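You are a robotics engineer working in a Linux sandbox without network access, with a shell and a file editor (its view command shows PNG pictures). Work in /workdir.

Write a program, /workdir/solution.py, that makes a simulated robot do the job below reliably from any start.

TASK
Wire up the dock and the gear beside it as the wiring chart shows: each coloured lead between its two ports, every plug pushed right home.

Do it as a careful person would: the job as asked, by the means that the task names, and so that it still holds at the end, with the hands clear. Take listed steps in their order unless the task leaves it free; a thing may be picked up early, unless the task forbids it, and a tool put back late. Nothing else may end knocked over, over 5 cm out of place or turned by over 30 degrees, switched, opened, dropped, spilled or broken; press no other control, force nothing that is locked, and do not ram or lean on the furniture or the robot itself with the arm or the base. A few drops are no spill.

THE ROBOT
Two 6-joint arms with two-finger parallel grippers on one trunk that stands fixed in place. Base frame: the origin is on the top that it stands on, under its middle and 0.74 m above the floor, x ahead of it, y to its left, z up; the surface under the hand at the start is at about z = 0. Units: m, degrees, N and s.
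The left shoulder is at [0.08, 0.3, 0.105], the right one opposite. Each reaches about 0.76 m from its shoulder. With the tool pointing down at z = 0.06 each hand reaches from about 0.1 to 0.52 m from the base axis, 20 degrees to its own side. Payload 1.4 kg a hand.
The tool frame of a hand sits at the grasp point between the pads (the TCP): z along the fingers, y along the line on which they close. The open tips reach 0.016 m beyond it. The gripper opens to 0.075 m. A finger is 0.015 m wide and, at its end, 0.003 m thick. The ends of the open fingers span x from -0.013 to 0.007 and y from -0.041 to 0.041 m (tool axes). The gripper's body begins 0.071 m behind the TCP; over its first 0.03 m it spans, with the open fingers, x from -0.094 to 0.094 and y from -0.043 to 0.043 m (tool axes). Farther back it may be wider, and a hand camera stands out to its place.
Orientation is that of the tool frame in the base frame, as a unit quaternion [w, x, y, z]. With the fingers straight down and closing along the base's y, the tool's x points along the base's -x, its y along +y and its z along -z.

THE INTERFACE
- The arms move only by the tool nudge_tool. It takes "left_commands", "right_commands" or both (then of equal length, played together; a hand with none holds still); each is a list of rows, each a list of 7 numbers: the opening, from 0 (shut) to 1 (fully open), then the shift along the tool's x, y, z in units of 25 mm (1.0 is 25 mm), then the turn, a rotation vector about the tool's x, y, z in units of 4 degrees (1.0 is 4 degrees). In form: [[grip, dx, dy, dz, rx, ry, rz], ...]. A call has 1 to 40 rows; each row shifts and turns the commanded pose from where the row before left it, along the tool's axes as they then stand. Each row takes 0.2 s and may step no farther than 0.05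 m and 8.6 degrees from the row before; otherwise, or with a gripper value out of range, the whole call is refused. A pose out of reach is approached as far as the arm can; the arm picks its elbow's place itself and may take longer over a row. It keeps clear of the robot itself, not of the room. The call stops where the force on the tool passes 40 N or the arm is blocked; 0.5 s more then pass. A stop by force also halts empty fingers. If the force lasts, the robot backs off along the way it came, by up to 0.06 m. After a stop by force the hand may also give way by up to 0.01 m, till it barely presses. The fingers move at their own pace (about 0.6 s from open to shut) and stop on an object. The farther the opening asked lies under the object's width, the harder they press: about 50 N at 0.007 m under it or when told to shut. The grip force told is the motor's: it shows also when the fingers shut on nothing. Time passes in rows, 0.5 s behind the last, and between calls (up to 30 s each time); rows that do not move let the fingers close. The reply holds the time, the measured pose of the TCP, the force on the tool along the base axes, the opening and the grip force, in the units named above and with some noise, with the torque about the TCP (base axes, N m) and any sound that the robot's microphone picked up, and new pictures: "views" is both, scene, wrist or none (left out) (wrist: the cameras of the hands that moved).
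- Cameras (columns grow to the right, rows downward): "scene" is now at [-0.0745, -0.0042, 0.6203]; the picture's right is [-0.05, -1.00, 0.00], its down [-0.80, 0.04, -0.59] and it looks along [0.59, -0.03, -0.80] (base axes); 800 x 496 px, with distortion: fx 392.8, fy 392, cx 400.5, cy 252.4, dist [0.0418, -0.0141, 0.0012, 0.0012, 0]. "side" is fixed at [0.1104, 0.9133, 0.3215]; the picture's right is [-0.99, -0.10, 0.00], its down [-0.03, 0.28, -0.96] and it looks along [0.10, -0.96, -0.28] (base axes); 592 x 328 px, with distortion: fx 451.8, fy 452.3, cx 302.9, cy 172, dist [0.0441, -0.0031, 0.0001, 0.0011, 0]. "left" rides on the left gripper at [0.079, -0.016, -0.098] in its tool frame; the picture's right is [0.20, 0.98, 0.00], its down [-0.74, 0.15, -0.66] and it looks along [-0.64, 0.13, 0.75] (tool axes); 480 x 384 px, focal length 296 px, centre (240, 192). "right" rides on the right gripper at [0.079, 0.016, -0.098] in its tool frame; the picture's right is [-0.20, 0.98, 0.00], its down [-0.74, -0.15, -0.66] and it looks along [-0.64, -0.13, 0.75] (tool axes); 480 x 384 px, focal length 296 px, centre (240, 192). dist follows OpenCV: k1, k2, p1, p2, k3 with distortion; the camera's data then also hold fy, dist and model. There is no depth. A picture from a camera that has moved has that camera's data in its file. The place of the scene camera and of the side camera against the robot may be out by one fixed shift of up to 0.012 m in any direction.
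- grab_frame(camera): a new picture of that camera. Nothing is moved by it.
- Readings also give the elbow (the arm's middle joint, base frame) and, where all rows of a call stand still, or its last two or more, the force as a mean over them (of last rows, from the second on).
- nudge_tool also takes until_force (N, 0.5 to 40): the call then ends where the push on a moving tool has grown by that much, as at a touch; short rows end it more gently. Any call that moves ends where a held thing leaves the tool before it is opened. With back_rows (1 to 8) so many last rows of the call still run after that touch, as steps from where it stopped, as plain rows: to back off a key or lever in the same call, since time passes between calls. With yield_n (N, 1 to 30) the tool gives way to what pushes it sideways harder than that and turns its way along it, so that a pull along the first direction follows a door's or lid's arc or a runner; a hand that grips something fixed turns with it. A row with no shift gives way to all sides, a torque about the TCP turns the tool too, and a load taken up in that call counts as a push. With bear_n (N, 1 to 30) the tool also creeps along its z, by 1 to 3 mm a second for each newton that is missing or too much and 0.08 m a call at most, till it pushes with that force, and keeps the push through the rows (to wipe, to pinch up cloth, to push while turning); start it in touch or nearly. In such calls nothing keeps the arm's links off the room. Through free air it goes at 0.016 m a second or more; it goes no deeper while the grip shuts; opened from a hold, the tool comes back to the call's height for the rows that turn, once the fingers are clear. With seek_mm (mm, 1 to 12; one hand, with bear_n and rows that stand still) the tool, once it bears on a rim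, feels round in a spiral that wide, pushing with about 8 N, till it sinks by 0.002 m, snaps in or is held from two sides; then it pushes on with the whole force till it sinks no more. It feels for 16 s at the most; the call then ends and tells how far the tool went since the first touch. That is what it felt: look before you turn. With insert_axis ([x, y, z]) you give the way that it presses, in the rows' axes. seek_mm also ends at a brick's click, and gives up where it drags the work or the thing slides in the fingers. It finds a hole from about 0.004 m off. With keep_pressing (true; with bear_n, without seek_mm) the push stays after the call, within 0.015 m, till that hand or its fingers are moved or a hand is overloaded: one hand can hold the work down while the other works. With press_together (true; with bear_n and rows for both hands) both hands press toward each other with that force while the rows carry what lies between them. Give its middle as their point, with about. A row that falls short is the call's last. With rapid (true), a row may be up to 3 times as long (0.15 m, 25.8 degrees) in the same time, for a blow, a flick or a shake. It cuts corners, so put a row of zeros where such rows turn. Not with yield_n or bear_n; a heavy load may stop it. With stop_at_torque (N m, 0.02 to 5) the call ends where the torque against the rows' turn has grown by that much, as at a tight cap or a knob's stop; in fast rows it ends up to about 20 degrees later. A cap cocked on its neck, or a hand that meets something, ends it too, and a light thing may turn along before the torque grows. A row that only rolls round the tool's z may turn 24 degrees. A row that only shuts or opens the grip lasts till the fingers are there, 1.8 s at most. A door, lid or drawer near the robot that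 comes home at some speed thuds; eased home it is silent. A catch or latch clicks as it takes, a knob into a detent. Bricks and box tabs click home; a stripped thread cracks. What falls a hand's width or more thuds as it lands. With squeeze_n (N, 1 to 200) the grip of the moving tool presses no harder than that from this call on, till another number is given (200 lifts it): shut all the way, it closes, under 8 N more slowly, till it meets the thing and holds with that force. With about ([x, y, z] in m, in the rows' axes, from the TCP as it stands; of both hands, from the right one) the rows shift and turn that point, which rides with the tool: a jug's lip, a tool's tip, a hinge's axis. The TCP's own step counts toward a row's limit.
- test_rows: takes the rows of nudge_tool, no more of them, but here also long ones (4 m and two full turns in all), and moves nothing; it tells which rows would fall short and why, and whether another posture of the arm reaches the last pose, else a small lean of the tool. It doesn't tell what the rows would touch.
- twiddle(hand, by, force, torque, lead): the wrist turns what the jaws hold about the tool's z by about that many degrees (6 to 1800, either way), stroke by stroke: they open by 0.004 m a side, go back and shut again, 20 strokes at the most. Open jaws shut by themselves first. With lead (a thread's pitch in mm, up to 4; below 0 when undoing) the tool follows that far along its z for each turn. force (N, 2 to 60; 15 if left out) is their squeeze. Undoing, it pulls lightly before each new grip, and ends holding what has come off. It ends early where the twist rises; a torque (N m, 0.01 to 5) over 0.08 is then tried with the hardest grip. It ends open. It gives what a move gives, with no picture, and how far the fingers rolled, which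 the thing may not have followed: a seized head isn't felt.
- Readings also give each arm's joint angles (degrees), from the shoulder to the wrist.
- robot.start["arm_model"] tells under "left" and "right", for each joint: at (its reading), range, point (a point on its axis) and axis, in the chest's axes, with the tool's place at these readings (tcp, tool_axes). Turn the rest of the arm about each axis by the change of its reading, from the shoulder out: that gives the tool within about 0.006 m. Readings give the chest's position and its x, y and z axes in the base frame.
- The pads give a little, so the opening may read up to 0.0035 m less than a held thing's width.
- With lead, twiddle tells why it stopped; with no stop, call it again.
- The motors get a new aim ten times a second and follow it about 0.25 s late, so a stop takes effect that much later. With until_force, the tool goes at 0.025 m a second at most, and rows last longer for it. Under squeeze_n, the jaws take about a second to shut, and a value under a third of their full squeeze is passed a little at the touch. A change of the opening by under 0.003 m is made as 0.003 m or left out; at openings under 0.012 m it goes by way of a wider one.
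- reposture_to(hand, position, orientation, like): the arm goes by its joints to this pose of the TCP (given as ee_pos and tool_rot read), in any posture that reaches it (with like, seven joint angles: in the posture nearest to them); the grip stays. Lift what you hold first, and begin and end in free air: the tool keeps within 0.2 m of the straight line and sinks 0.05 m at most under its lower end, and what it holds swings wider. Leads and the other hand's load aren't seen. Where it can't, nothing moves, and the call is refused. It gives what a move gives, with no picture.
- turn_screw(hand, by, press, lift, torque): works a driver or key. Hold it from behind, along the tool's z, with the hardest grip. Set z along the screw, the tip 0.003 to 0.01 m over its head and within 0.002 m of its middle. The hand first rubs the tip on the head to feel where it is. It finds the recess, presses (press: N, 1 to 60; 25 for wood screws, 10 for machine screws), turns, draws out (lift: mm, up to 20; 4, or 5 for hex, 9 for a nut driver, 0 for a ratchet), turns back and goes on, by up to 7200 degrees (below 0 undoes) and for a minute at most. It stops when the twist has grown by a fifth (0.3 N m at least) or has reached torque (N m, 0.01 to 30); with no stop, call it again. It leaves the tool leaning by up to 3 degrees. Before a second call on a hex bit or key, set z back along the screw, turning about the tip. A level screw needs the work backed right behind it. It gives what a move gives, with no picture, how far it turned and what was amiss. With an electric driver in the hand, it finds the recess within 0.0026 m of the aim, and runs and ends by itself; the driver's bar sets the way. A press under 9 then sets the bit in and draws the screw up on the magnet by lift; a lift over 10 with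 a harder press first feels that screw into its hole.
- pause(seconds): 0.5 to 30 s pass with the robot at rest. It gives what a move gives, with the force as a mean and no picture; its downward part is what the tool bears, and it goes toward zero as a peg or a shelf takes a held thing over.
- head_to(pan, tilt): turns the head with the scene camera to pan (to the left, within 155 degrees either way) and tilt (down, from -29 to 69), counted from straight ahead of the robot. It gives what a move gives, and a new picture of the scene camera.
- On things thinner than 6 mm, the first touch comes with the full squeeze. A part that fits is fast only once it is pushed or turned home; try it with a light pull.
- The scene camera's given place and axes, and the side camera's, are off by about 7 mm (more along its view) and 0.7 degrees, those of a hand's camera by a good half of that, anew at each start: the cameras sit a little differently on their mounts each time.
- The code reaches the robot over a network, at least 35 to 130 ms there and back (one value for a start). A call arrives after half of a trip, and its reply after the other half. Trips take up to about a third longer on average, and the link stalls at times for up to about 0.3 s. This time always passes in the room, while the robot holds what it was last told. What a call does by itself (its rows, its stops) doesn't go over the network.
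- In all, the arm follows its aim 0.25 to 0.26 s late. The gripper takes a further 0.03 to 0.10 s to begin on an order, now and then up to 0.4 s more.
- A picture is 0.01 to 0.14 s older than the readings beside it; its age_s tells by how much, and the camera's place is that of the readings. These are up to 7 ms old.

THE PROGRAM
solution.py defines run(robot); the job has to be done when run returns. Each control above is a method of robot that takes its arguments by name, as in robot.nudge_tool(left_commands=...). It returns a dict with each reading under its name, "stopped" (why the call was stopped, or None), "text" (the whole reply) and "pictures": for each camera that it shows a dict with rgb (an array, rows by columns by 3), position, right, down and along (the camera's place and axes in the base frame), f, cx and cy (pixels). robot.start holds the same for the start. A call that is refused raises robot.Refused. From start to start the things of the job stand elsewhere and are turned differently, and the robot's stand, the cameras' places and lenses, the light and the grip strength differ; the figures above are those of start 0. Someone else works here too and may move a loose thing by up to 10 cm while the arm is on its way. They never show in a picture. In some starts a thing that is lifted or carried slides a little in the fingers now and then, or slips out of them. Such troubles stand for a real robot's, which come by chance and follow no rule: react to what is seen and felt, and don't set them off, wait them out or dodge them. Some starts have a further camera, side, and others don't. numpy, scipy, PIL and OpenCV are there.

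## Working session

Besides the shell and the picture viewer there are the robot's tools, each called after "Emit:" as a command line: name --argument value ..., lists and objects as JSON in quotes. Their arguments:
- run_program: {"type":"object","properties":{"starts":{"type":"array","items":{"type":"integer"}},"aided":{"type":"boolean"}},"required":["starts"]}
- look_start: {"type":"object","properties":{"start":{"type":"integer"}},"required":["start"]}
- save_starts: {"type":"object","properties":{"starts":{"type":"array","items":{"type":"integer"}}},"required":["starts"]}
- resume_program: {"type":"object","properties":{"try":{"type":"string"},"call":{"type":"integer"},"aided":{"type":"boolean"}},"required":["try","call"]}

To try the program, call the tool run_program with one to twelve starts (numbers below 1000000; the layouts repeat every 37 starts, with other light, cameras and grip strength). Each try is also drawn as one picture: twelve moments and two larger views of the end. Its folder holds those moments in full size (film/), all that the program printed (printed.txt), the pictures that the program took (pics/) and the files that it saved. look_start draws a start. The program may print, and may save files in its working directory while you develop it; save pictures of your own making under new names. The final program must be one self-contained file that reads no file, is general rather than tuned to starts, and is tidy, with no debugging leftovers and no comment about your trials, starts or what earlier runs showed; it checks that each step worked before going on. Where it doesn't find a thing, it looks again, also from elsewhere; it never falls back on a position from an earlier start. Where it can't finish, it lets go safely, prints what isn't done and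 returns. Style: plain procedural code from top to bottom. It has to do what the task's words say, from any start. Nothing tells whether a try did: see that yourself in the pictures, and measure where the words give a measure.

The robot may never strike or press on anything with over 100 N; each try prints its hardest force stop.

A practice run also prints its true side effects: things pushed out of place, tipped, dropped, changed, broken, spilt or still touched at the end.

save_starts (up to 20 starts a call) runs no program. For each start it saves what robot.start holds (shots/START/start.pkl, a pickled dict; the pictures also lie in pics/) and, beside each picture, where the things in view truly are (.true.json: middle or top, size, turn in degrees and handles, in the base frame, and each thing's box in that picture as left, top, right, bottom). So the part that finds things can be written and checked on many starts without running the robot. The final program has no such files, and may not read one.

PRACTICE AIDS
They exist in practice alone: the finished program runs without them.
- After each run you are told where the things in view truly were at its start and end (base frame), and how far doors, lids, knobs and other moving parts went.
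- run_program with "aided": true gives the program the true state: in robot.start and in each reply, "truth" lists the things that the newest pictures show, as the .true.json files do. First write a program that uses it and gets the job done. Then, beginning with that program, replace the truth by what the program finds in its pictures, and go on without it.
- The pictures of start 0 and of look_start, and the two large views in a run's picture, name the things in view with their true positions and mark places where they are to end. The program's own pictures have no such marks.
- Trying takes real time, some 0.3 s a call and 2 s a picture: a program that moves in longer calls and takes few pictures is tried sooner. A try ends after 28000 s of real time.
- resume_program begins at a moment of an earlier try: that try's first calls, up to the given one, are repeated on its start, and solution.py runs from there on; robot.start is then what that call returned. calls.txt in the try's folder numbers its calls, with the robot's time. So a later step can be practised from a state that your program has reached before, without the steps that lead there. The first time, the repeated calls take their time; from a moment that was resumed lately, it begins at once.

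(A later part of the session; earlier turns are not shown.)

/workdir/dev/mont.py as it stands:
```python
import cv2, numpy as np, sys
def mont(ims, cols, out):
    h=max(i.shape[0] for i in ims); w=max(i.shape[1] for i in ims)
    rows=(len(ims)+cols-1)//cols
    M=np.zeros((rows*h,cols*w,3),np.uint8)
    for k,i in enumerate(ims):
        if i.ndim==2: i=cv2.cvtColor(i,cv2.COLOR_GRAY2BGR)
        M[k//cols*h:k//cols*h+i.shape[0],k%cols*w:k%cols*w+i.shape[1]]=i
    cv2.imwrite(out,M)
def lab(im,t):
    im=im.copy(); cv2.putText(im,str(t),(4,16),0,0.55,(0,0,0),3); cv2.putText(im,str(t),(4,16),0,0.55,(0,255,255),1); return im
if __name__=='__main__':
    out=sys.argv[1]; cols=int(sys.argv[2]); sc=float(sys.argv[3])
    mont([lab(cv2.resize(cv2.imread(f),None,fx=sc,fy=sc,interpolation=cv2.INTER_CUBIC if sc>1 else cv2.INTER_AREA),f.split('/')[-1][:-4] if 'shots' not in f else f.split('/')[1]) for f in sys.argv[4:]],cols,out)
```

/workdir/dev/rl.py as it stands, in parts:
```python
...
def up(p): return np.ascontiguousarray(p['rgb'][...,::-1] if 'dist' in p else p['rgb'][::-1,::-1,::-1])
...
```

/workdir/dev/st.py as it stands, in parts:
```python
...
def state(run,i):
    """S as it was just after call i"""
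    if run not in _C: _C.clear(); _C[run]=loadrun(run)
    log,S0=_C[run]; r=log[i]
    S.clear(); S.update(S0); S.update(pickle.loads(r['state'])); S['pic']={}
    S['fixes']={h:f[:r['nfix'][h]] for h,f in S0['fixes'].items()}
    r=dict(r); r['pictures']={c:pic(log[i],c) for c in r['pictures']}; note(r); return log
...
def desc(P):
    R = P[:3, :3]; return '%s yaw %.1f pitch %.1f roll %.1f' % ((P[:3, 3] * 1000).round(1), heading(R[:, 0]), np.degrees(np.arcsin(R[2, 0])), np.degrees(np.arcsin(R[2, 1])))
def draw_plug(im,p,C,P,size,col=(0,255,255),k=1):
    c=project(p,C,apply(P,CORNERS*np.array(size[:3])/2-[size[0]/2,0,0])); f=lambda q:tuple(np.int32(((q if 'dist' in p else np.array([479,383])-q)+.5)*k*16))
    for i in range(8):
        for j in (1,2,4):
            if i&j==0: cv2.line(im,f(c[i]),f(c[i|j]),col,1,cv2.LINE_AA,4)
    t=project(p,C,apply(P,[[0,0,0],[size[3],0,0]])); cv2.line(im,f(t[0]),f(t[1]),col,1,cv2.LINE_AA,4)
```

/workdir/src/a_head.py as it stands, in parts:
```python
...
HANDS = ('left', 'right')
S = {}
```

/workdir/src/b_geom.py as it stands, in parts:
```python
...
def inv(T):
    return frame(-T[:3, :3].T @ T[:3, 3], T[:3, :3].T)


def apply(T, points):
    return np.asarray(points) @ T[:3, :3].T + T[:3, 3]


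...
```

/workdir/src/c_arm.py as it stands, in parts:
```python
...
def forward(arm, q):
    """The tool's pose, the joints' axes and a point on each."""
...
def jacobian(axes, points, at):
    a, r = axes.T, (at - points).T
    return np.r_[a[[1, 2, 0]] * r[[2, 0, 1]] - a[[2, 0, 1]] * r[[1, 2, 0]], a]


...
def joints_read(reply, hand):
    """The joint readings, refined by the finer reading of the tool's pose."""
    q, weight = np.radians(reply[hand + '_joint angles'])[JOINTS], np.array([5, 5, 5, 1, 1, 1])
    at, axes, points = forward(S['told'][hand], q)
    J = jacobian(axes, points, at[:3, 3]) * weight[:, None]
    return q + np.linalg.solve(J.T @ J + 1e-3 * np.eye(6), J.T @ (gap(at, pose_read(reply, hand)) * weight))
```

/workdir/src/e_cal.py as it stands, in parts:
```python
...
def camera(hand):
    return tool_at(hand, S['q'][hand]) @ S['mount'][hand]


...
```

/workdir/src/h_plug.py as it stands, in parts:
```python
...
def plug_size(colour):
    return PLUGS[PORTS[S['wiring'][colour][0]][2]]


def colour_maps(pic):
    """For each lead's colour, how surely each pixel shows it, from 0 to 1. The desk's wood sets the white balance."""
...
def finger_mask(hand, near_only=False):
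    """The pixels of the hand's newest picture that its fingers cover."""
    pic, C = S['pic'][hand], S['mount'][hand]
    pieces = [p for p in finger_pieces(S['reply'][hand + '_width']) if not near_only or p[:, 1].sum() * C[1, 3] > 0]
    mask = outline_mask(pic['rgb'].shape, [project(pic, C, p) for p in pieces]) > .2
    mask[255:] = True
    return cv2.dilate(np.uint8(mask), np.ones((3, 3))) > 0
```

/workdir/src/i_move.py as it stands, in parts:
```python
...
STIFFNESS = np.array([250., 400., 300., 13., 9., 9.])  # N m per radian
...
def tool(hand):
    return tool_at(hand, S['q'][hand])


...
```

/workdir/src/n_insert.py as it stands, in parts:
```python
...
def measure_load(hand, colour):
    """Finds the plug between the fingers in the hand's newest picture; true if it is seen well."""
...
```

```bash
cd /workdir; cat runs/021_start23/dbg.txt | cut -c1-200; cat runs/021_start23/printed.txt | tail
```

```text
58 get_ready -> None  t 94 cpu 3.1
59 choose_plug dict list0 -> red [-72.8 -74.8   6. ] yaw 92.4 pitch 0.0 roll 0.0 sure 0.98  t 96 
60 look_closely right red [-72.8 -74.8   6. ] yaw 92.4 pitch 0.0 roll 0.0 sure 0.98 -> red [-68.5 -73.3   6. ] yaw 92.2 pitch 0.0 roll 0.0 sure 1.15 clutter 0 [([-124, -83, 6], 92.0, 90), ([-72, -90, 
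64 take right 0.0290 -> 0.0168 off [ 0.1 -0.7  0.5] F [-2. -2.  3.] t 107 
66 measure_load right red -> True tilt 46.3 tcp in plug [-27.9   0.1  10.9] t 112 
68   aim [-7.   0.   3.5] 0.0 -> [-9.3 -0.7  1.2] [-5. -3. -0.] 
68   sight True [-0.9  0.6 -0.2]
69   aim [-1. -0.  2.] 3 -> [-0.7  0.8  4.6] [-9. -3.  2.] 
70   aim [-0.7 -0.6  0.5] 7 -> [0.5 0.8 3.8] [-14.  -2.   2.] 
71   aim [ 0.5 -1.1 -0.4] 7 -> [ 2.  -0.8  1.3] [-6.  2.  1.] 
72   aim [ 2.  -0.6  0.4] 7 -> [ 2.5 -0.7  1.5] [-10.  -0.  -3.] 
73   aim [ 2.5 -0.1  1.2] 7 -> [ 2.6 -0.5  1.5] [-11.  -1.  -4.] 
74   sight True [-1.4  0.3 -1.6]
75   aim [ 1.2  1.4 -1.9] 7 -> [ 1.   0.1 -0.8] [-6.  0.  3.] 
76   aim [ 1.2 -1.6 -2.2] 7 -> [ 2.5 -0.5 -0.4] [-5.  5.  2.] 
76 find_hole right 7 0.0025 -> 0.0012  t 122 
77   aim [ 2.5 -0.5 -0.4] 7 -> [ 2.8 -0.1 -0.1] [-12.  -1.  -4.] 
78   aim [ 2.8 -0.5 -0.4] 10 -> [ 3.2 -0.2  0. ] [-12.  -0.  -1.] 
79   aim [ 3.2 -0.5 -0.4] 13 -> [ 4.2 -0.5  0.8] [-13.   2.  -2.] 
80   aim [ 4.2 -0.5 -0.4] 16 -> [ 5.2 -0.1  1.1] [-19.  -0.  -3.] 
81    >> heard: snap
81   aim [ 5.2 -0.5 -0.4] 19 -> [ 9.8 -0.4  2.1] [-15.  -0.  -7.] 
82   aim [ 9.8 -0.5 -0.4] 22 -> [11.  -1.   2.1] [-33.  -1.  -1.] 
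83   aim [ 9.  -0.5 -0.4] 4 -> [ 7.6 -0.1 -1. ] [-11.  -1.  -0.] 
84   aim [ 7.6 -0.5 -0.4] 0 -> [ 6.3  0.2 -1.5] [2. 2. 4.] 
84   sight True [ 1.6 -0.2  1.3]
84 push_home right 7 -> True [ 7.9 -0.1 -0.2] t 129 
84 plug_in right red 7 -> True  t 129 
86 wire red [-72.8 -74.8   6. ] yaw 92.4 pitch 0.0 roll 0.0 sure 0.98 dict -> True  t 132 
88 choose_plug dict list0 -> red [-124.8  -68.     6. ] yaw 91.6 pitch 0.0 roll 0.0 sure 0.98  t 136 
89 look_closely right red [-124.8  -68.     6. ] yaw 91.6 pitch 0.0 roll 0.0 sure 0.98 -> red [-120.   -67.6    6. ] yaw 91.7 pitch 0.0 roll 0.0 sure 1.15 clutter 0 [([-124, -83, 6], 92.0, 90), ([-22,
93 take right 0.0290 -> 0.0169 off [0.  0.3 0.1] F [-2. -1.  4.] t 147 
95 measure_load right red -> True tilt 46.3 tcp in plug [-25.8   0.2  10.9] t 152 
97   aim [-7.   0.   3.5] 0.0 -> [-8.8 -1.5  2.6] [-6. -6. -0.] 
97   sight True [-1.5  0.6 -0.7]
98   aim [-1.   0.6  2. ] 3 -> [-0.2 -1.   4. ] [-9. -6.  1.] 
99   aim [-0.2  1.4  0.9] 7 -> [ 1.  -1.4  3.6] [-13.  -8.   0.] 
100   aim [1.  2.4 0.1] 7 -> [ 1.1 -1.4  2.9] [-15.  -8.   2.] 
101   sight True [-2.4  1.1 -0.4]
102   aim [-1.2  3.9 -0.2] 7 -> [-1.3 -0.3  2.3] [-8.  2.  6.] 
103   aim [-1.2  0.9 -0.7] 7 -> [ 1.4 -1.   0.2] [-4.  7.  3.] 
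103 find_hole right 4 0.0025 -> -0.0012  t 161 
104   aim [ 1.4 -1.   0.2] 7 -> [ 2.1 -1.4  0.5] [-11.   2.   1.] 
105   aim [ 2.1 -1.   0.2] 10 -> [ 4.  -1.8  1. ] [-11.   1.  -1.] 
106   aim [ 4.  -1.   0.2] 13 -> [ 6.3 -1.8  1.1] [-21.  -6.  -2.] 
107    >> heard: snap
107   aim [ 6.3 -1.   0.2] 16 -> [10.6 -2.3  1.6] [-24.  -5.  -2.] 
108   aim [10.6 -1.   0.2] 19 -> [12.5 -3.3  1.7] [-29.  -3.  -2.] 
109   aim [10.5 -1.   0.2] 4 -> [ 7.9 -1.  -0.2] [-14.  -5.   1.] 
110   aim [ 7.9 -1.   0.2] 0 -> [ 6.4 -0.6 -0.8] [-6. -1.  3.] 
110   sight True [1.2 0.4 0.4]
110 push_home right 4 -> True [ 7.6 -0.3 -0.4] t 167 
110 plug_in right red 4 -> True  t 167 
112 wire red [-124.8  -68.     6. ] yaw 91.6 pitch 0.0 roll 0.0 sure 0.98 dict -> True  t 170 
114 choose_plug dict list0 -> green [-79.8 318.7   6. ] yaw 77.6 pitch 0.0 roll 0.0 sure 0.92  t 175 
115 look_closely left green [-79.8 318.7   6. ] yaw 77.6 pitch 0.0 roll 0.0 sure 0.92 -> green [-78.8 319.3   6. ] yaw 79.4 pitch 0.0 roll 0.0 sure 1.10 clutter 0 [([-126, 327, 6], 78.0, 90), ([-77, 3
119 take left 0.0230 -> 0.0108 off [-0.5 -0.2 -0.1] F [-3.  1.  2.] t 185 
121 measure_load left green -> True tilt 48.9 tcp in plug [-34.    0.9  10.3] t 189 
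123   aim [-7.   0.   3.5] 0.0 -> [-11.4  -1.2   0.3] [-5. -2. -0.] 
123   sight True [ 0.1  0.7 -0.2]
124   aim [-1.   0.3  2. ] 3 -> [0.1 0.9 6.4] [-5.  0.  1.] 
125   aim [ 0.1 -0.3 -0.7] 7 -> [ 1.  -0.6  4.6] [-12.   1.   6.] 
126   aim [ 1.   0.1 -2.2] 7 -> [ 1.3 -0.2  1.9] [-13.  -1.   6.] 
127   sight True [-0.7  0.9 -1. ]
128   aim [ 0.7  1.6 -4.5] 7 -> [ 0.7  0.4 -0.6] [-12.   0.   6.] 
129   aim [ 0.7 -1.4 -4.6] 7 -> [ 0.7  0.1 -1. ] [-11.   3.   7.] 
130   aim [ 0.7  2.  -4.7] 7 -> [ 0.8  1.1 -2.3] [-10.  -1.   7.] 
131   aim [ 0.8 -2.1 -4.4] 7 -> [ 1.5 -0.  -2.9] [-8.  4.  4.] 
132   aim [ 1.5  1.8 -4.1] 7 -> [ 1.3  0.8 -2.6] [-13.  -3.  -0.] 
133   aim [ 1.3 -2.8 -4. ] 7 -> [ 1.6  0.1 -3. ] [-10.   4.   2.] 
134   aim [ 1.6  1.9 -4. ] 7 -> [ 1.6  1.  -3.6] [-17.  -3.   1.] 
135   aim [ 1.6 -3.6 -3.8] 7 -> [ 1.7  0.2 -3.7] [-5.  5.  2.] 
136   aim [ 1.7  1.8 -3.8] 7 -> [ 1.6  0.9 -3. ] [-9. -3. -1.] 
137   aim [ 1.6 -4.4 -3.8] 7 -> [ 2.2 -0.1 -3.4] [-6.  5.  3.] 
137 find_hole left 0 0.0025 -> 0.0007  t 204 
138   aim [ 2.2 -0.1 -3.4] 7 -> [ 1.7  0.7 -3.1] [-9. -1. -1.] 
139   aim [ 1.7 -0.1 -3.4] 10 -> [ 2.6  0.  -2.1] [-15.  -2.  -3.] 
140   aim [ 2.6 -0.1 -3.4] 13 -> [ 3.1 -0.3 -1.8] [-21.  -2.  -1.] 
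141   aim [ 3.1 -0.1 -3.4] 16 -> [ 3.6 -0.7 -1.2] [-17.   1.   0.] 
142   aim [ 3.6 -0.1 -3.4] 19 -> [ 4.4 -0.8 -0.9] [-24.  -0.   0.] 
143   aim [ 4.4 -0.1 -3.4] 22 -> [ 5.7 -1.3 -1.1] [-29.  -2.  -1.] 
144   aim [ 5.7 -0.1 -3.4] 22 -> [ 6.1 -0.7 -2. ] [-33.  -3.  -2.] 
145   aim [ 6.1 -0.1 -3.4] 24 -> [ 6.5 -0.8 -1.7] [-30.  -1.  -1.] 
146   aim [ 6.5 -0.1 -3.4] 24 -> [ 6.8 -1.2 -2.3] [-33.  -1.  -1.] 
147   aim [ 4.8 -0.1 -3.4] 4 -> [ 2.5  0.6 -5.9] [-1.  1. -0.] 
148   aim [ 2.5 -0.1 -3.4] 0 -> [ 0.2 -0.5 -6.6] [ 2.  2. -1.] 
148   sight True [ 0.7 -0.8  0.7]
148 push_home left 0 -> False [ 0.8 -1.3 -6. ] t 214 
149   aim [-25.   -1.3  -6. ] 0.0 -> [-26.2   0.   -6.7] [ 5.  1. -1.] 
150 measure_load left green -> True tilt 43.5 tcp in plug [-33.4   1.2   6.2] t 217 
152   aim [-7.   0.   4.5] 0.0 -> [-10.4  -1.4   1.9] [-4. -0. -1.] 
152   sight True [-0.1  0.7 -0.6]
153   aim [-1.   0.5  3. ] 3 -> [2.2 0.5 7.4] [-5. -0.  0.] 
154   aim [2.2 0.1 0.3] 7 -> [ 3.5 -0.8  2.9] [-15.  -0.   1.] 
155   aim [3.5 0.7 0.7] 7 -> [ 3.6 -0.6  2.5] [-17.  -1.   3.] 
156   sight True [-1.3  0.6 -0.8]
157   aim [ 2.3  2.2 -1.6] 7 -> [ 1.9 -0.2  0.7] [-11.  -1.   9.] 
158   aim [ 2.3 -0.8 -1.8] 7 -> [ 2.  -0.5  0.4] [-11.   3.   6.] 
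159   aim [ 2.3  3.4 -2.1] 7 -> [1.9 0.4 0.5] [-14.  -3.   4.] 
160   aim [ 2.3 -1.3 -2.6] 7 -> [ 2.2 -0.6 -0.8] [-13.   3.   6.] 
161   aim [ 2.3  4.  -2.7] 7 -> [ 2.4  0.1 -0.4] [-12.  -3.   3.] 
162   aim [ 2.4 -1.8 -3.1] 7 -> [ 2.2 -0.9  0.1] [-8.  5.  5.] 
163   aim [ 2.3  4.9 -3.8] 7 -> [ 1.9  0.3 -0.7] [-14.  -1.   7.] 
164   aim [ 2.3 -2.1 -4.5] 7 -> [ 2.4 -0.9 -2.5] [-8.  4.  6.] 
165   aim [ 2.4  5.6 -4.5] 7 -> [ 2.6  0.7 -2.4] [-15.  -5.   2.] 
166   aim [ 2.6 -2.3 -4.8] 7 -> [ 2.8 -0.8 -3. ] [-7.  3.  4.] 
167   aim [ 2.8  6.  -5. ] 7 -> [ 3.1  0.6 -3.4] [-17.  -3.   4.] 
168   aim [ 3.1 -2.7 -5.1] 7 -> [ 3.3 -0.6 -4.4] [-7.  4.  6.] 
169   aim [ 3.3  6.5 -5.1] 7 -> [ 3.2  1.1 -4.4] [-15.  -4.   2.] 
170   aim [ 3.2 -3.1 -5.1] 7 -> [ 3.3 -0.9 -4.2] [-6.  4.  3.] 
171   aim [ 3.3  6.6 -5.1] 7 -> [ 2.9  1.2 -4.3] [-14.  -5.   0.] 
172   aim [ 2.9 -3.4 -5. ] 7 -> [ 3.3 -1.  -4.1] [-2.  5.  0.] 
173   aim [ 3.3  6.7 -4.9] 7 -> [ 3.3  0.7 -4. ] [-13.  -4.  -0.] 
174   aim [ 3.3 -3.6 -4.9] 7 -> [ 3.2 -1.1 -4.4] [-6.  5.  4.] 
175   aim [ 3.2  7.  -4.7] 7 -> [ 3.4  1.1 -3.7] [-13.  -3.  -0.] 
176   aim [ 3.4 -3.7 -4.9] 7 -> [ 3.6 -0.9 -3.8] [-5.  5.  3.] 
176 find_hole left 0 0.0035 -> 0.0023  t 239 
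177   aim [ 3.6 -0.9 -3.8] 7 -> [ 3.4 -0.2 -3.9] [-6. -1.  0.] 
178   aim [ 3.4 -0.9 -3.8] 10 -> [ 4.  -0.5 -3.1] [-11.  -2.  -2.] 
179   aim [ 4.  -0.9 -3.8] 13 -> [ 4.7 -1.  -2.7] [-21.  -1.   1.] 
180   aim [ 4.7 -0.9 -3.8] 16 -> [ 6.  -1.3 -2.3] [-25.  -3.  -2.] 
181   aim [ 6.  -0.9 -3.8] 19 -> [ 6.4 -1.8 -1.9] [-24.  -0.   0.] 
182   aim [ 6.4 -0.9 -3.8] 22 -> [ 7.  -2.7 -1.6] [-24.   3.   1.] 
183   aim [ 7.  -0.9 -3.8] 22 -> [ 7.7 -2.5 -2.5] [-29.   0.  -0.] 
184   aim [ 7.7 -0.9 -3.8] 24 -> [ 8.8 -2.2 -2.5] [-33.  -1.  -3.] 
185   aim [ 8.8 -0.9 -3.8] 24 -> [ 9.2 -2.2 -3. ] [-34.  -2.  -5.] 
186   aim [ 7.2 -0.9 -3.8] 4 -> [ 4.8 -0.3 -6.8] [ 1.  2. -0.] 
187   aim [ 4.8 -0.9 -3.8] 0 -> [ 3.1  0.1 -6.1] [ 5.  2. -1.] 
187   sight True [ 1.5 -0.7  0.4]
187 push_home left 0 -> False [ 4.7 -0.6 -5.8] t 248 
188   aim [-25.   -0.6  -5.8] 0.0 -> [-25.1   0.6  -7.4] [5. 1. 0.] 
189 measure_load left green -> True tilt 44.1 tcp in plug [-33.4   0.9   2. ] t 251 
189 plug_in left green 0 -> False  t 251 
193 put_away left green dict -> None  t 256 
193 wire green [-79.8 318.7   6. ] yaw 77.6 pitch 0.0 roll 0.0 sure 0.92 dict -> False  t 256 
196 choose_plug dict list1 -> blue [-173.8  395.2    6. ] yaw 89.8 pitch 0.0 roll 0.0 sure 0.81  t 262 
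198 look_closely left blue [-173.8  395.2    6. ] yaw 89.8 pitch 0.0 roll 0.0 sure 0.81 -> blue [-174.8  397.7    6. ] yaw 91.6 pitch 0.0 roll 0.0 sure 1.05 clutter 0 [([-221, 393, 6], 91.0, 90), ([-1
202 take left 0.0290 -> 0.0195 off [ 0.6 -0.6 -0.5] F [-2.  1.  2.] t 279 
205 look_closely left blue [-174.8  397.7    6. ] yaw 91.6 pitch 0.0 roll 0.0 sure 1.05 -> blue [-174.2  397.6    6. ] yaw 90.5 pitch 0.0 roll 0.0 sure 1.03 clutter 2 [([-221, 393, 6], 91.0, 90), ([-1
209 take left 0.0290 -> 0.0169 off [0.8 0.4 0.3] F [-1. -0.  3.] t 294 
211 measure_load left blue -> True tilt 53.5 tcp in plug [-29.3  -0.7  11. ] t 298 
213   aim [-7.   0.   3.5] 0.0 -> [-11.3  -0.8  -0.1] [-6.  1.  1.] 
213   sight True [-0.5 -1.3 -0.9]
214   aim [-1.   1.5  2. ] 3 -> [-1.2  1.   2.5] [-9.  0. -1.] 
215   aim [-1.2  0.8  2. ] 7 -> [-0.4  0.4  3.7] [-8.  1. -2.] 
216   aim [-0.4  0.6  1.2] 7 -> [-0.4 -0.2  3.3] [-11.   1.  -0.] 
217   sight True [-1.1  0.4 -1.1]
218   aim [-1.5  2.1  0.4] 7 -> [-1.8  1.4  1.6] [-5. -2.  3.] 
219   aim [-1.5 -0.9  0.1] 7 -> [-1.8 -1.   1.6] [-6.  1.  3.] 
220   aim [-1.5  1.6 -0.4] 7 -> [-1.8  1.3  1.4] [-8. -2.  3.] 
221   aim [-1.5 -0.8 -1. ] 7 -> [-1.9 -0.6  1.3] [-12.   2.   5.] 
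222   aim [-1.5  1.3 -1.7] 7 -> [-1.9  1.1  0. ] [-11.  -1.   6.] 
223   aim [-1.5 -1.  -2.1] 7 -> [-1.7 -1.1 -2.3] [-9.  2.  3.] 
224   aim [-1.5  1.1 -1.7] 7 -> [-1.5  1.2 -1.9] [-3. -2.  1.] 
225   aim [-1.5 -0.8 -1.6] 7 -> [-1.9 -0.8 -2.2] [-5.  1.  3.] 
226   aim [-1.5  0.8 -1.5] 7 -> [-1.6  0.4 -1.7] [-4. -0. -1.] 
227   aim [-1.5 -0.9 -1.8] 7 -> [-1.6 -0.4 -1.8] [-3. -0. -1.] 
228   aim [-1.5  1.2 -2.3] 7 -> [-1.5  0.9 -2.1] [-6. -1.  1.] 
229   aim [-1.5 -1.3 -2.7] 7 -> [-1.6 -1.2 -2. ] [-8.  2.  3.] 
230   aim [-1.5  1.1 -3.3] 7 -> [-1.6  0.8 -2.2] [-7. -1.  3.] 
231   aim [-1.5 -1.  -3.6] 7 -> [-1.2 -1.5 -3.2] [-8.  1.  2.] 
232   aim [-1.2  1.2 -3.6] 7 -> [-1.   0.9 -3.2] [-6.  1.  1.] 
233   aim [-1.  -0.5 -3.5] 7 -> [-1.   0.7 -3.2] [-5. -1.  2.] 
234   aim [-1.   1.2 -3.4] 7 -> [-1.1  1.1 -3.2] [-4. -1.  1.] 
235   aim [-1.1 -1.7 -3.3] 7 -> [-0.7 -1.  -3.2] [-8.  1.  0.] 
235 find_hole left 1 0.0025 -> None  t 319 
236   aim [-25.   -1.   -3.2] 0.0 -> [-21.8  -1.5  -1. ] [ 5.  0. -2.] 
237 measure_load left blue -> True tilt 53.6 tcp in plug [-29.6  -0.9  11. ] t 323 
239   aim [-7.   0.   4.5] 0.0 -> [-11.8  -1.3   1. ] [-4.  0.  1.] 
239   sight True [-0.6 -1.3 -0.9]
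240   aim [-1.   1.8  3. ] 3 -> [-0.7  1.5  5.1] [-8.  0.  0.] 
241   aim [-0.7  0.8  1.9] 7 -> [-0.2  1.4  4.9] [-19.   1.  11.] 
242   aim [-0.2 -0.2  0.9] 7 -> [-0.4  0.7  4.6] [-20.   2.  11.] 
243   sight True [-0.6  0.7 -0.2]
244   aim [-1.   1.3  1.3] 7 -> [-0.8  2.3  4.1] [-22.   2.  10.] 
245   aim [-0.8 -1.7  0.7] 7 -> [-0.7  0.3  3.3] [-21.   2.   9.] 
246   aim [-0.7  0.5  0.4] 7 -> [-0.5  2.   3. ] [-20.   2.  10.] 
247   aim [-0.5 -2.9 -0. ] 7 -> [-0.9 -0.4  3.1] [-19.   4.   9.] 
248   aim [-0.9 -0.2 -0.6] 7 -> [-0.6  2.2  1.8] [-17.   0.  12.] 
249   aim [-0.6 -3.6 -0.8] 7 -> [-0.7 -0.2  2.1] [-17.   3.   9.] 
250   aim [-0.7 -1.  -1.3] 7 -> [-0.5  1.9  2. ] [-16.   0.  11.] 
251   aim [-0.5 -4.4 -2. ] 7 -> [-0.5 -0.7  1.1] [-18.   3.  11.] 
252   aim [-0.5 -1.5 -2.4] 7 -> [-0.4  2.1  0.5] [-16.   0.  11.] 
253   aim [-0.4 -4.8 -2.7] 7 -> [-0.4 -0.4  0.2] [-17.   3.  12.] 
254   aim [-0.4 -2.2 -3.1] 7 -> [0.  1.8 0.3] [-11.   1.   9.] 
255   aim [ 0.  -5.5 -3.7] 7 -> [-0.1 -0.5 -0.5] [-17.   3.  11.] 
256   aim [-0.1 -2.7 -4.1] 7 -> [ 0.1  2.  -0.4] [-14.   0.  11.] 
257   aim [ 0.1 -6.  -4.8] 7 -> [ 0.4 -0.8 -1.8] [-20.   3.  11.] 
257 find_hole left 1 0.0035 -> -0.0010  t 342 
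258   aim [ 0.4 -0.8 -1.8] 7 -> [ 0.7  1.9 -0.3] [-13.  -0.   0.] 
259   aim [ 0.7 -0.8 -1.8] 10 -> [1.5 1.9 0.4] [-16.  -0.  -2.] 
260   aim [ 1.5 -0.8 -1.8] 13 -> [2.  1.9 0.5] [-25.   1.   2.] 
261   aim [ 2.  -0.8 -1.8] 16 -> [2.5 2.1 0.9] [-31.   1.   5.] 
262   aim [ 2.5 -0.8 -1.8] 19 -> [3.1 1.9 1.6] [-30.   1.   3.] 
263   aim [ 3.1 -0.8 -1.8] 22 -> [3.8 2.2 1.7] [-38.   1.   3.] 
264    >> stopped in row 1 (left hand): the force on the tool passed its limit at 40 N (the readings are from after the stop); the commanded pose is now the measured one
264   aim [ 3.8 -0.8 -1.8] 22 -> [ 0.4  2.2 -2.2] [-3. -0. -1.] STOP
265   aim [ 0.4 -0.8 -1.8] 24 -> [4.3 1.7 3.5] [-19.   1.  -4.] 
266    >> stopped in row 1 (left hand): the force on the tool passed its limit at 40 N (the readings are from after the stop); the commanded pose is now the measured one
266   aim [ 4.3 -0.8 -1.8] 24 -> [ 0.3  1.8 -1.8] [-2.  1.  0.] STOP
267   aim [-1.7 -0.8 -1.8] 4 -> [ 0.6  1.7 -0.8] [ 1. -2. -1.] 
268   aim [ 0.6 -0.8 -1.8] 0 -> [-0.1  1.7 -1.8] [ 2. -1.  1.] 
268   sight True [ 0.8 -0.7 -0. ]
268 push_home left 1 -> False [ 0.7  1.  -1.8] t 351 
269   aim [-25.    1.   -1.8] 0.0 -> [-20.7   2.3   1.3] [ 4. -2. -2.] 
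270 measure_load left blue -> True tilt 39.0 tcp in plug [-28.1  -0.5  11.7] t 355 
272   aim [-7.   0.   5.5] 0.0 -> [-7.8 -0.6  7.1] [-4. -0. -1.] 
272   sight True [-0.6 -2.  -0.6]
273   aim [-1.   1.8  4. ] 3 -> [1.3 0.1 8.9] [-11.   0.  -0.] 
274   aim [1.3 1.8 0.9] 7 -> [2.  0.  7.1] [-15.   1.   8.] 
275   aim [ 2.   1.7 -0.9] 7 -> [2.2 0.5 6.7] [-23.   1.  12.] 
276   sight True [-1.7  0.2  0. ]
277   aim [0.5 3.2 0.8] 7 -> [0.6 0.9 6.7] [-20.  -1.  13.] 
278   aim [0.6 0.2 0.9] 7 -> [ 0.4 -1.   6.4] [-19.   2.  15.] 
279   aim [0.5 3.7 0.5] 7 -> [0.4 0.9 6.7] [-15.  -1.  14.] 
280   aim [ 0.5 -0.2  0.1] 7 -> [-0.  -1.2  6.4] [-15.   2.  15.] 
281   aim [ 0.5  4.2 -0.3] 7 -> [0.  1.2 6.3] [-16.  -2.  16.] 
282   aim [ 0.5 -0.5 -0.7] 7 -> [ 0.1 -0.8  5.8] [-22.   1.  17.] 
283   aim [ 0.5  4.5 -1.1] 7 -> [0.3 1.2 6.1] [-21.  -1.  16.] 
284   aim [ 0.5 -1.1 -1.5] 7 -> [-0.2 -1.   5.5] [-25.   2.  18.] 
285   aim [ 0.5  4.9 -1.9] 7 -> [0.2 1.3 5.5] [-21.  -1.  20.] 
286   aim [ 0.5 -1.6 -2.3] 7 -> [-0.1 -1.5  5.4] [-19.   1.  19.] 
287   aim [ 0.5  5.1 -2.7] 7 -> [0.2 1.2 5.6] [-18.  -2.  19.] 
288   aim [ 0.5 -1.7 -3.1] 7 -> [-0.1 -1.6  5. ] [-22.   2.  20.] 
289   aim [ 0.5  5.4 -3.5] 7 -> [0.1 1.3 5.4] [-19.  -2.  19.] 
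290   aim [ 0.5 -1.7 -3.9] 7 -> [-0.3 -1.4  5.3] [-19.   2.  21.] 
291   aim [ 0.5  5.6 -4.3] 7 -> [0.  1.6 5.1] [-19.  -2.  20.] 
292   aim [ 0.5 -1.8 -4.7] 7 -> [-0.4 -1.4  3.9] [-25.   2.  20.] 
293   aim [ 0.5  5.6 -5.1] 7 -> [-0.   1.3  4.2] [-21.  -3.  23.] 
294   aim [ 0.5 -1.9 -5.5] 7 -> [ 1.2 -1.8  0.4] [-12.   2.  10.] 
295   aim [ 1.2  5.8 -5.9] 7 -> [1.6 1.1 0.1] [-12.  -4.   9.] 
296   aim [ 1.6 -1.7 -6.3] 7 -> [ 1.4 -1.4 -0.1] [-13.   2.   9.] 
297   aim [ 1.4  6.2 -6.7] 7 -> [ 1.7  1.2 -0.4] [-12.  -1.   9.] 
298   aim [ 1.7 -1.9 -7.1] 7 -> [ 1.8 -1.7 -1.4] [-12.   2.  10.] 
298 find_hole left 1 0.0045 -> 0.0005  t 379 
299   aim [ 1.8 -1.7 -1.4] 7 -> [ 2.3 -1.7  0.3] [-13.   2.  -3.] 
300   aim [ 2.3 -1.7 -1.4] 10 -> [ 3.1 -2.   1.2] [-18.   3.  -2.] 
301   aim [ 3.1 -1.7 -1.4] 13 -> [ 3.7 -1.6  1.7] [-20.   2.  -1.] 
302   aim [ 3.7 -1.7 -1.4] 16 -> [ 4.4 -1.8  2.3] [-22.   2.  -2.] 
303   aim [ 4.4 -1.7 -1.4] 19 -> [ 5.2 -0.8  2.5] [-27.   3.  -1.] 
304   aim [ 5.2 -1.7 -1.4] 22 -> [ 5.7 -1.   2.8] [-29.   3.   1.] 
305    >> stopped in row 1 (left hand): the arm was blocked; the commanded pose is now the measured one
305   aim [ 5.7 -1.7 -1.4] 22 -> [ 0.6 -1.1 -0.8] [-1. -1. -1.] STOP
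306    >> stopped in row 4 (left hand): the arm was blocked; the commanded pose is now the measured one
306   aim [ 0.6 -1.7 -1.4] 24 -> [ 1.  -0.2 -1.1] [-2. -0. -1.] STOP
307    >> stopped in row 4 (left hand): the arm was blocked; the commanded pose is now the measured one
307   aim [ 1.  -1.7 -1.4] 24 -> [ 1.8  0.2 -0.4] [-1. -0. -1.] STOP
308   aim [-0.2 -1.7 -1.4] 4 -> [ 1.6 -0.6 -0.5] [2. 0. 2.] 
309   aim [ 1.6 -1.7 -1.4] 0 -> [ 0.9 -1.4 -1.1] [ 2.  1. -1.] 
309   sight True [ 1.5  1.6 -0.8]
309 push_home left 1 -> False [ 2.4  0.3 -1.8] t 390 
310   aim [-25.    0.3  -1.8] 0.0 -> [-21.9   0.1  -0.1] [4. 1. 0.] 
310 plug_in left blue 1 -> False  t 391 
314 put_away left blue dict -> None  t 395 
314 wire blue [-173.8  395.2    6. ] yaw 89.8 pitch 0.0 roll 0.0 sure 0.81 dict -> False  t 395 
```

```bash
cd /workdir; rm -f v/a.png; python3 dev/rl.py 21 4 1.5 crop=110,110,370,330 66 74 121 123 127 148 150 187 211 213 217 243 268 270 276 309
```

```text
16
```

View /workdir/v/a.png

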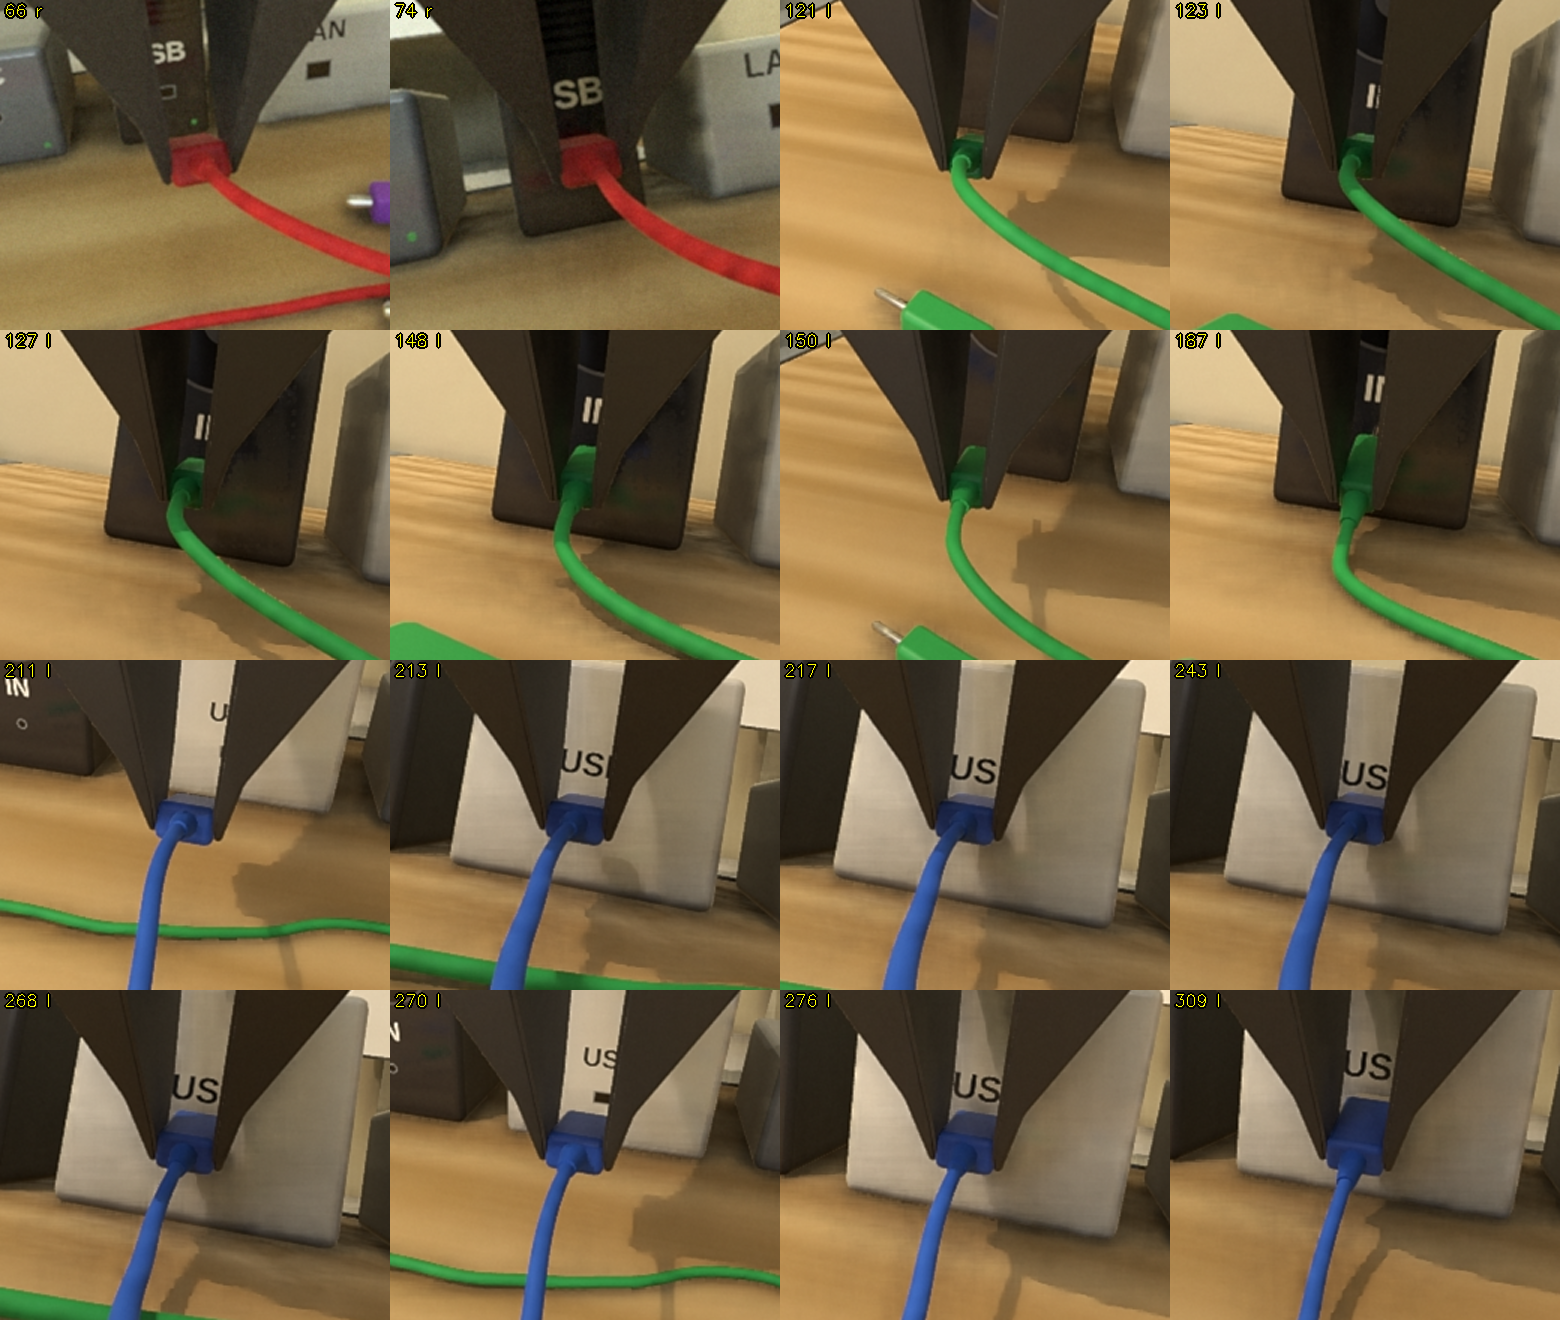

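```bash
cd /workdir; cat > /tmp/a.py <<'EOF'
exec(open('/workdir/dev/st.py').read())
ims=[]
for i,h,col in ((66,'right','red'),(95,'right','red'),(121,'left','green'),(150,'left','green'),(211,'left','blue'),(237,'left','blue'),(270,'left','blue')):
    log=state(21,i); size=plug_size(col); P0=tool(h)@S['load'][h]
    tr=[t for t in log[i]['truth'] if t['name']==col+' plug']; tr=max(tr,key=lambda t:t['centre'][2])
    cen=lambda P:(apply(P,[size[3]-(size[3]+.038)/2,0,0])*1000).round(1)
    print(i,'true',(apply(S['base'],tr['centre'])*1000).round(1),tr['yaw']+90,90-tr['tilt'],'| prior',cen(P0),desc(P0)[-32:])
    measure_load(h,col); P=tool(h)@S['load'][h]; print('    fit',cen(P),desc(P)[-32:])
    p=S['pic'][h]; k=5
    im=cv2.resize(up(p),None,fx=k,fy=k,interpolation=cv2.INTER_CUBIC); draw_plug(im,p,camera(h),P,size,(0,255,255),k); draw_plug(im,p,camera(h),P0,size,(255,0,255),k)
    m=cv2.resize(np.uint8(colour_maps(p)[col][::-1,::-1]*255*(1-.7*finger_mask(h,True)[::-1,::-1])),None,fx=k,fy=k,interpolation=cv2.INTER_NEAREST)
    ims+=[lab(im[180*k:245*k,200*k:275*k],i),m[180*k:245*k,200*k:275*k]]
mont(ims,4,'v/a.png')
EOF
rm -f v/a.png; python3 /tmp/a.py
```

```text
66 true [ -97.2 -184.6   46. ] 1.0 24 | prior [ -92.1 -182.5   46.7] .9] yaw 0.5 pitch -23.8 roll 0.2
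    fit [ -91.5 -182.4   46.5] .4] yaw 1.2 pitch -25.1 roll 0.4
95 true [-92.5   0.4  47. ] 2.0 23 | prior [-89.4   1.9  48.7] . ] yaw 0.9 pitch -23.2 roll 0.4
    fit [-90.6   1.7  49.2] .2] yaw 1.6 pitch -24.7 roll 0.3
121 true [-84.9 329.3  43. ] 0.0 25 | prior [-90.4 330.9  44. ] .8] yaw 0.6 pitch -25.6 roll 0.3
    fit [-88.8 330.2  43.2] .7] yaw 1.3 pitch -27.5 roll 0.5
150 true [-82.9 329.2  49. ] 0.0 6 | prior [-87.7 329.3  44.8] 5] yaw 0.7 pitch -26.1 roll -0.2
    fit [-85.1 329.3  50.3] .1] yaw 1.6 pitch -20.7 roll 0.2
211 true [-91.3 212.4  46. ] 0.0 23 | prior [-93.2 212.7  47.7] .9] yaw 1.1 pitch -23.6 roll 0.5
    fit [-93.5 213.4  45.8] .1] yaw 0.9 pitch -32.1 roll 0.4
237 true [-88.4 208.3  46. ] -1.0 22 | prior [-90.7 211.5  46.1] 6] yaw -0.3 pitch -31.1 roll 0.4
    fit [-89.9 211.6  45.5] 9] yaw -0.2 pitch -31.8 roll 0.5
270 true [-84.4 208.2  52. ] -1.0 9 | prior [-87.3 210.9  49.3] 1] yaw -0.4 pitch -29.9 roll 0.0
    fit [-86.8 211.5  51.4] .8] yaw 4.8 pitch -46.4 roll 1.0
```

View /workdir/v/a.png

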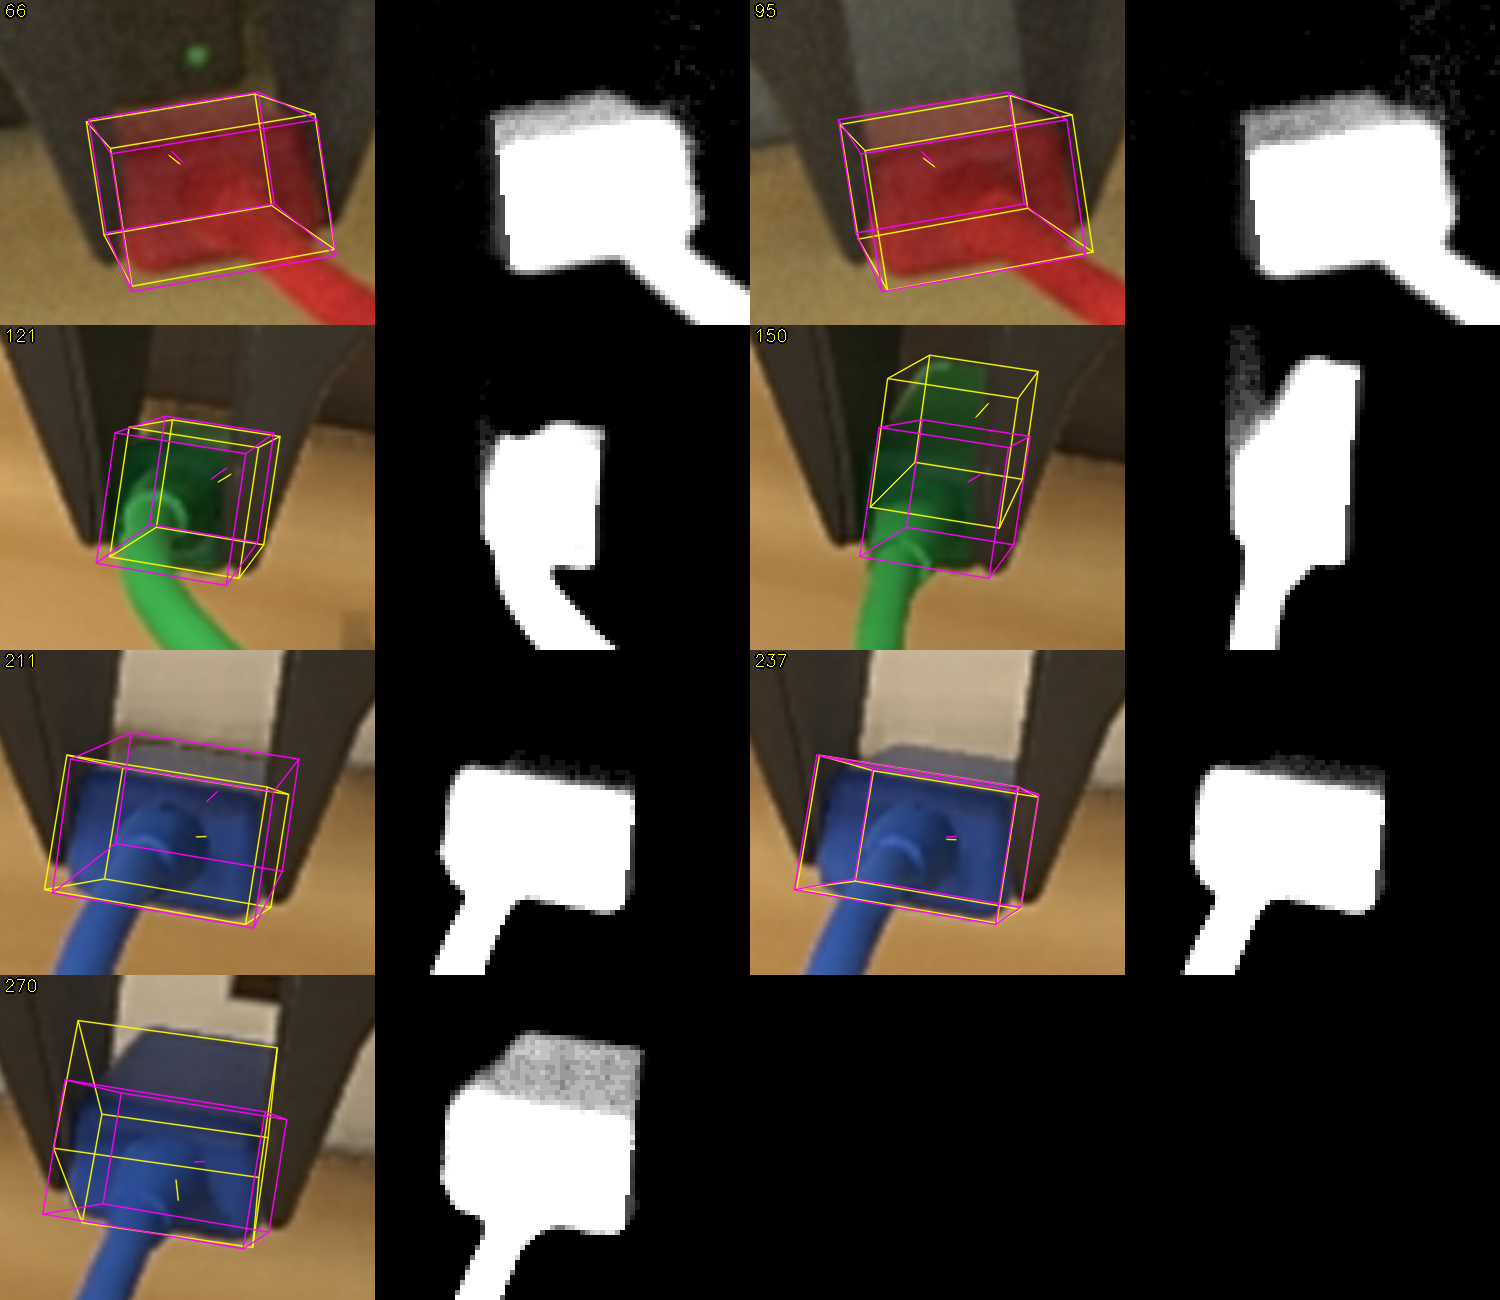

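```bash
cd /workdir; cat > /tmp/a.py <<'EOF'
exec(open('/workdir/dev/st.py').read())
for run in (21,'19_0'):
  log=state(run,58 if run==21 else 50)
  for h in HANDS:
    A=[];Q=[]
    for r in log: 
        if h in r['aim']: A.append(r['aim'][h]);Q.append(joints_read(r,h))
    A=np.array(A);Q=np.array(Q); n=min(len(A),123 if run==21 else 99)
    L=(A-Q)[1:n]; dq=np.diff(Q,axis=0)[:n-1]
    free=np.array([abs(np.array(r[h+'_contact_force'])).max()<7 for r in log[2:n+1]]+[False]*5)[:n-1]
    print(run,h)
    for j in range(6):
        up_=L[(dq[:,j]>.01)&free,j]*1000; dn=L[(dq[:,j]<-.01)&free,j]*1000
        print('  ',j,'up',np.percentile(up_,[10,50,90]).round(1),'down',np.percentile(dn,[10,50,90]).round(1),len(up_),len(dn))
state(21,123); h='left'; q=S['q'][h]; T,ax,pt=forward(S['arm'][h],q); J=jacobian(ax,pt,apply(T@S['load'][h],[.014,0,0])); print(J[:3]); print(np.linalg.solve(J,[.001,0,0,0,0,0])*1000); Cc=J[:3]@np.diag(1/STIFFNESS)@J[:3].T; print(Cc*1000,np.linalg.inv(Cc)/1000)
EOF
python3 /tmp/a.py
```

```text
21 left
   0 up [-4.3  0.3  2.9] down [-6.  -2.4  8.1] 9 7
   1 up [1.1 4.9 9.9] down [-6.5 -1.3  2.6] 14 9
   2 up [-5.8  1.1  4.1] down [-12.   -6.9  -2.9] 11 10
   3 up [11.2 13.1 21. ] down [-18.4  -6.7   4.2] 8 14
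   4 up [ 6.4 10.  19. ] down [-15.3 -11.5   4.8] 8 7
   5 up [ 1.1  7.5 16. ] down [-13.7  -6.2  -0.8] 9 7
21 right
   0 up [0.2 2.8 3. ] down [-2.6  0.   6.3] 11 12
   1 up [-2.1  2.3  6.2] down [-9.1 -4.6  2.6] 14 17
   2 up [-5.2  1.6  7.6] down [-13.2  -3.4   4.2] 20 13
   3 up [ 3.4 21.8 29.4] down [-43.4  -9.   -4.1] 16 26
   4 up [-6.2 10.9 21.8] down [-25.6 -11.   -4.5] 13 15
   5 up [ 1.7  7.  12. ] down [-15.4  -9.   -2.9] 9 14
19_0 left
   0 up [-1.8 -0.4  2.6] down [-6.8  0.2  2.7] 5 4
   1 up [-1.   3.8 10.6] down [-5.3 -1.   4.9] 7 5
   2 up [-9.1 -1.9  5.6] down [-6.3 -2.5  1.4] 7 6
   3 up [11.5 16.8 22.2] down [-12.5  -7.2  -0.5] 6 6
   4 up [-0.6  9.1  9.5] down [-9.8 -7.8 -0.1] 3 5
   5 up [ 7.1 10.1 13.1] down [-17.5 -11.9  -2.9] 2 6
19_0 right
   0 up [-3.1  0.4  3.9] down [-2.   0.2  4.7] 5 5
   1 up [ 3.6  7.2 10.8] down [-8.6 -4.   3. ] 7 7
   2 up [-5.7  0.7  6.9] down [-8.2 -3.5  0.9] 7 7
   3 up [ 2.6 11.3 23.8] down [-17.   -7.1  -3.7] 7 8
   4 up [ 3.8  6.6 11.5] down [-8.6 -7.3 -6. ] 6 2
   5 up [ 5.1 11.4 22.5] down [-6.6 -5.9 -5.2] 6 2
[[ 0.0975 -0.0667 -0.3118 -0.1915 -0.0391 -0.0003]
 [-0.3913 -0.0291 -0.1251 -0.0763  0.2015 -0.0191]
 [ 0.0024 -0.3807 -0.4009 -0.1847 -0.0376 -0.0001]]
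[ 1.3508  3.6944 -3.2701 -0.6938  0.9572  0.9906]
[[3.3637 0.2314 3.3645]
 [0.2314 5.667  0.4339]
 [3.3645 0.4339 3.6782]] [[ 3.5552  0.1047 -3.2643]
 [ 0.1047  0.1812 -0.1172]
 [-3.2643 -0.1172  3.2716]]
```

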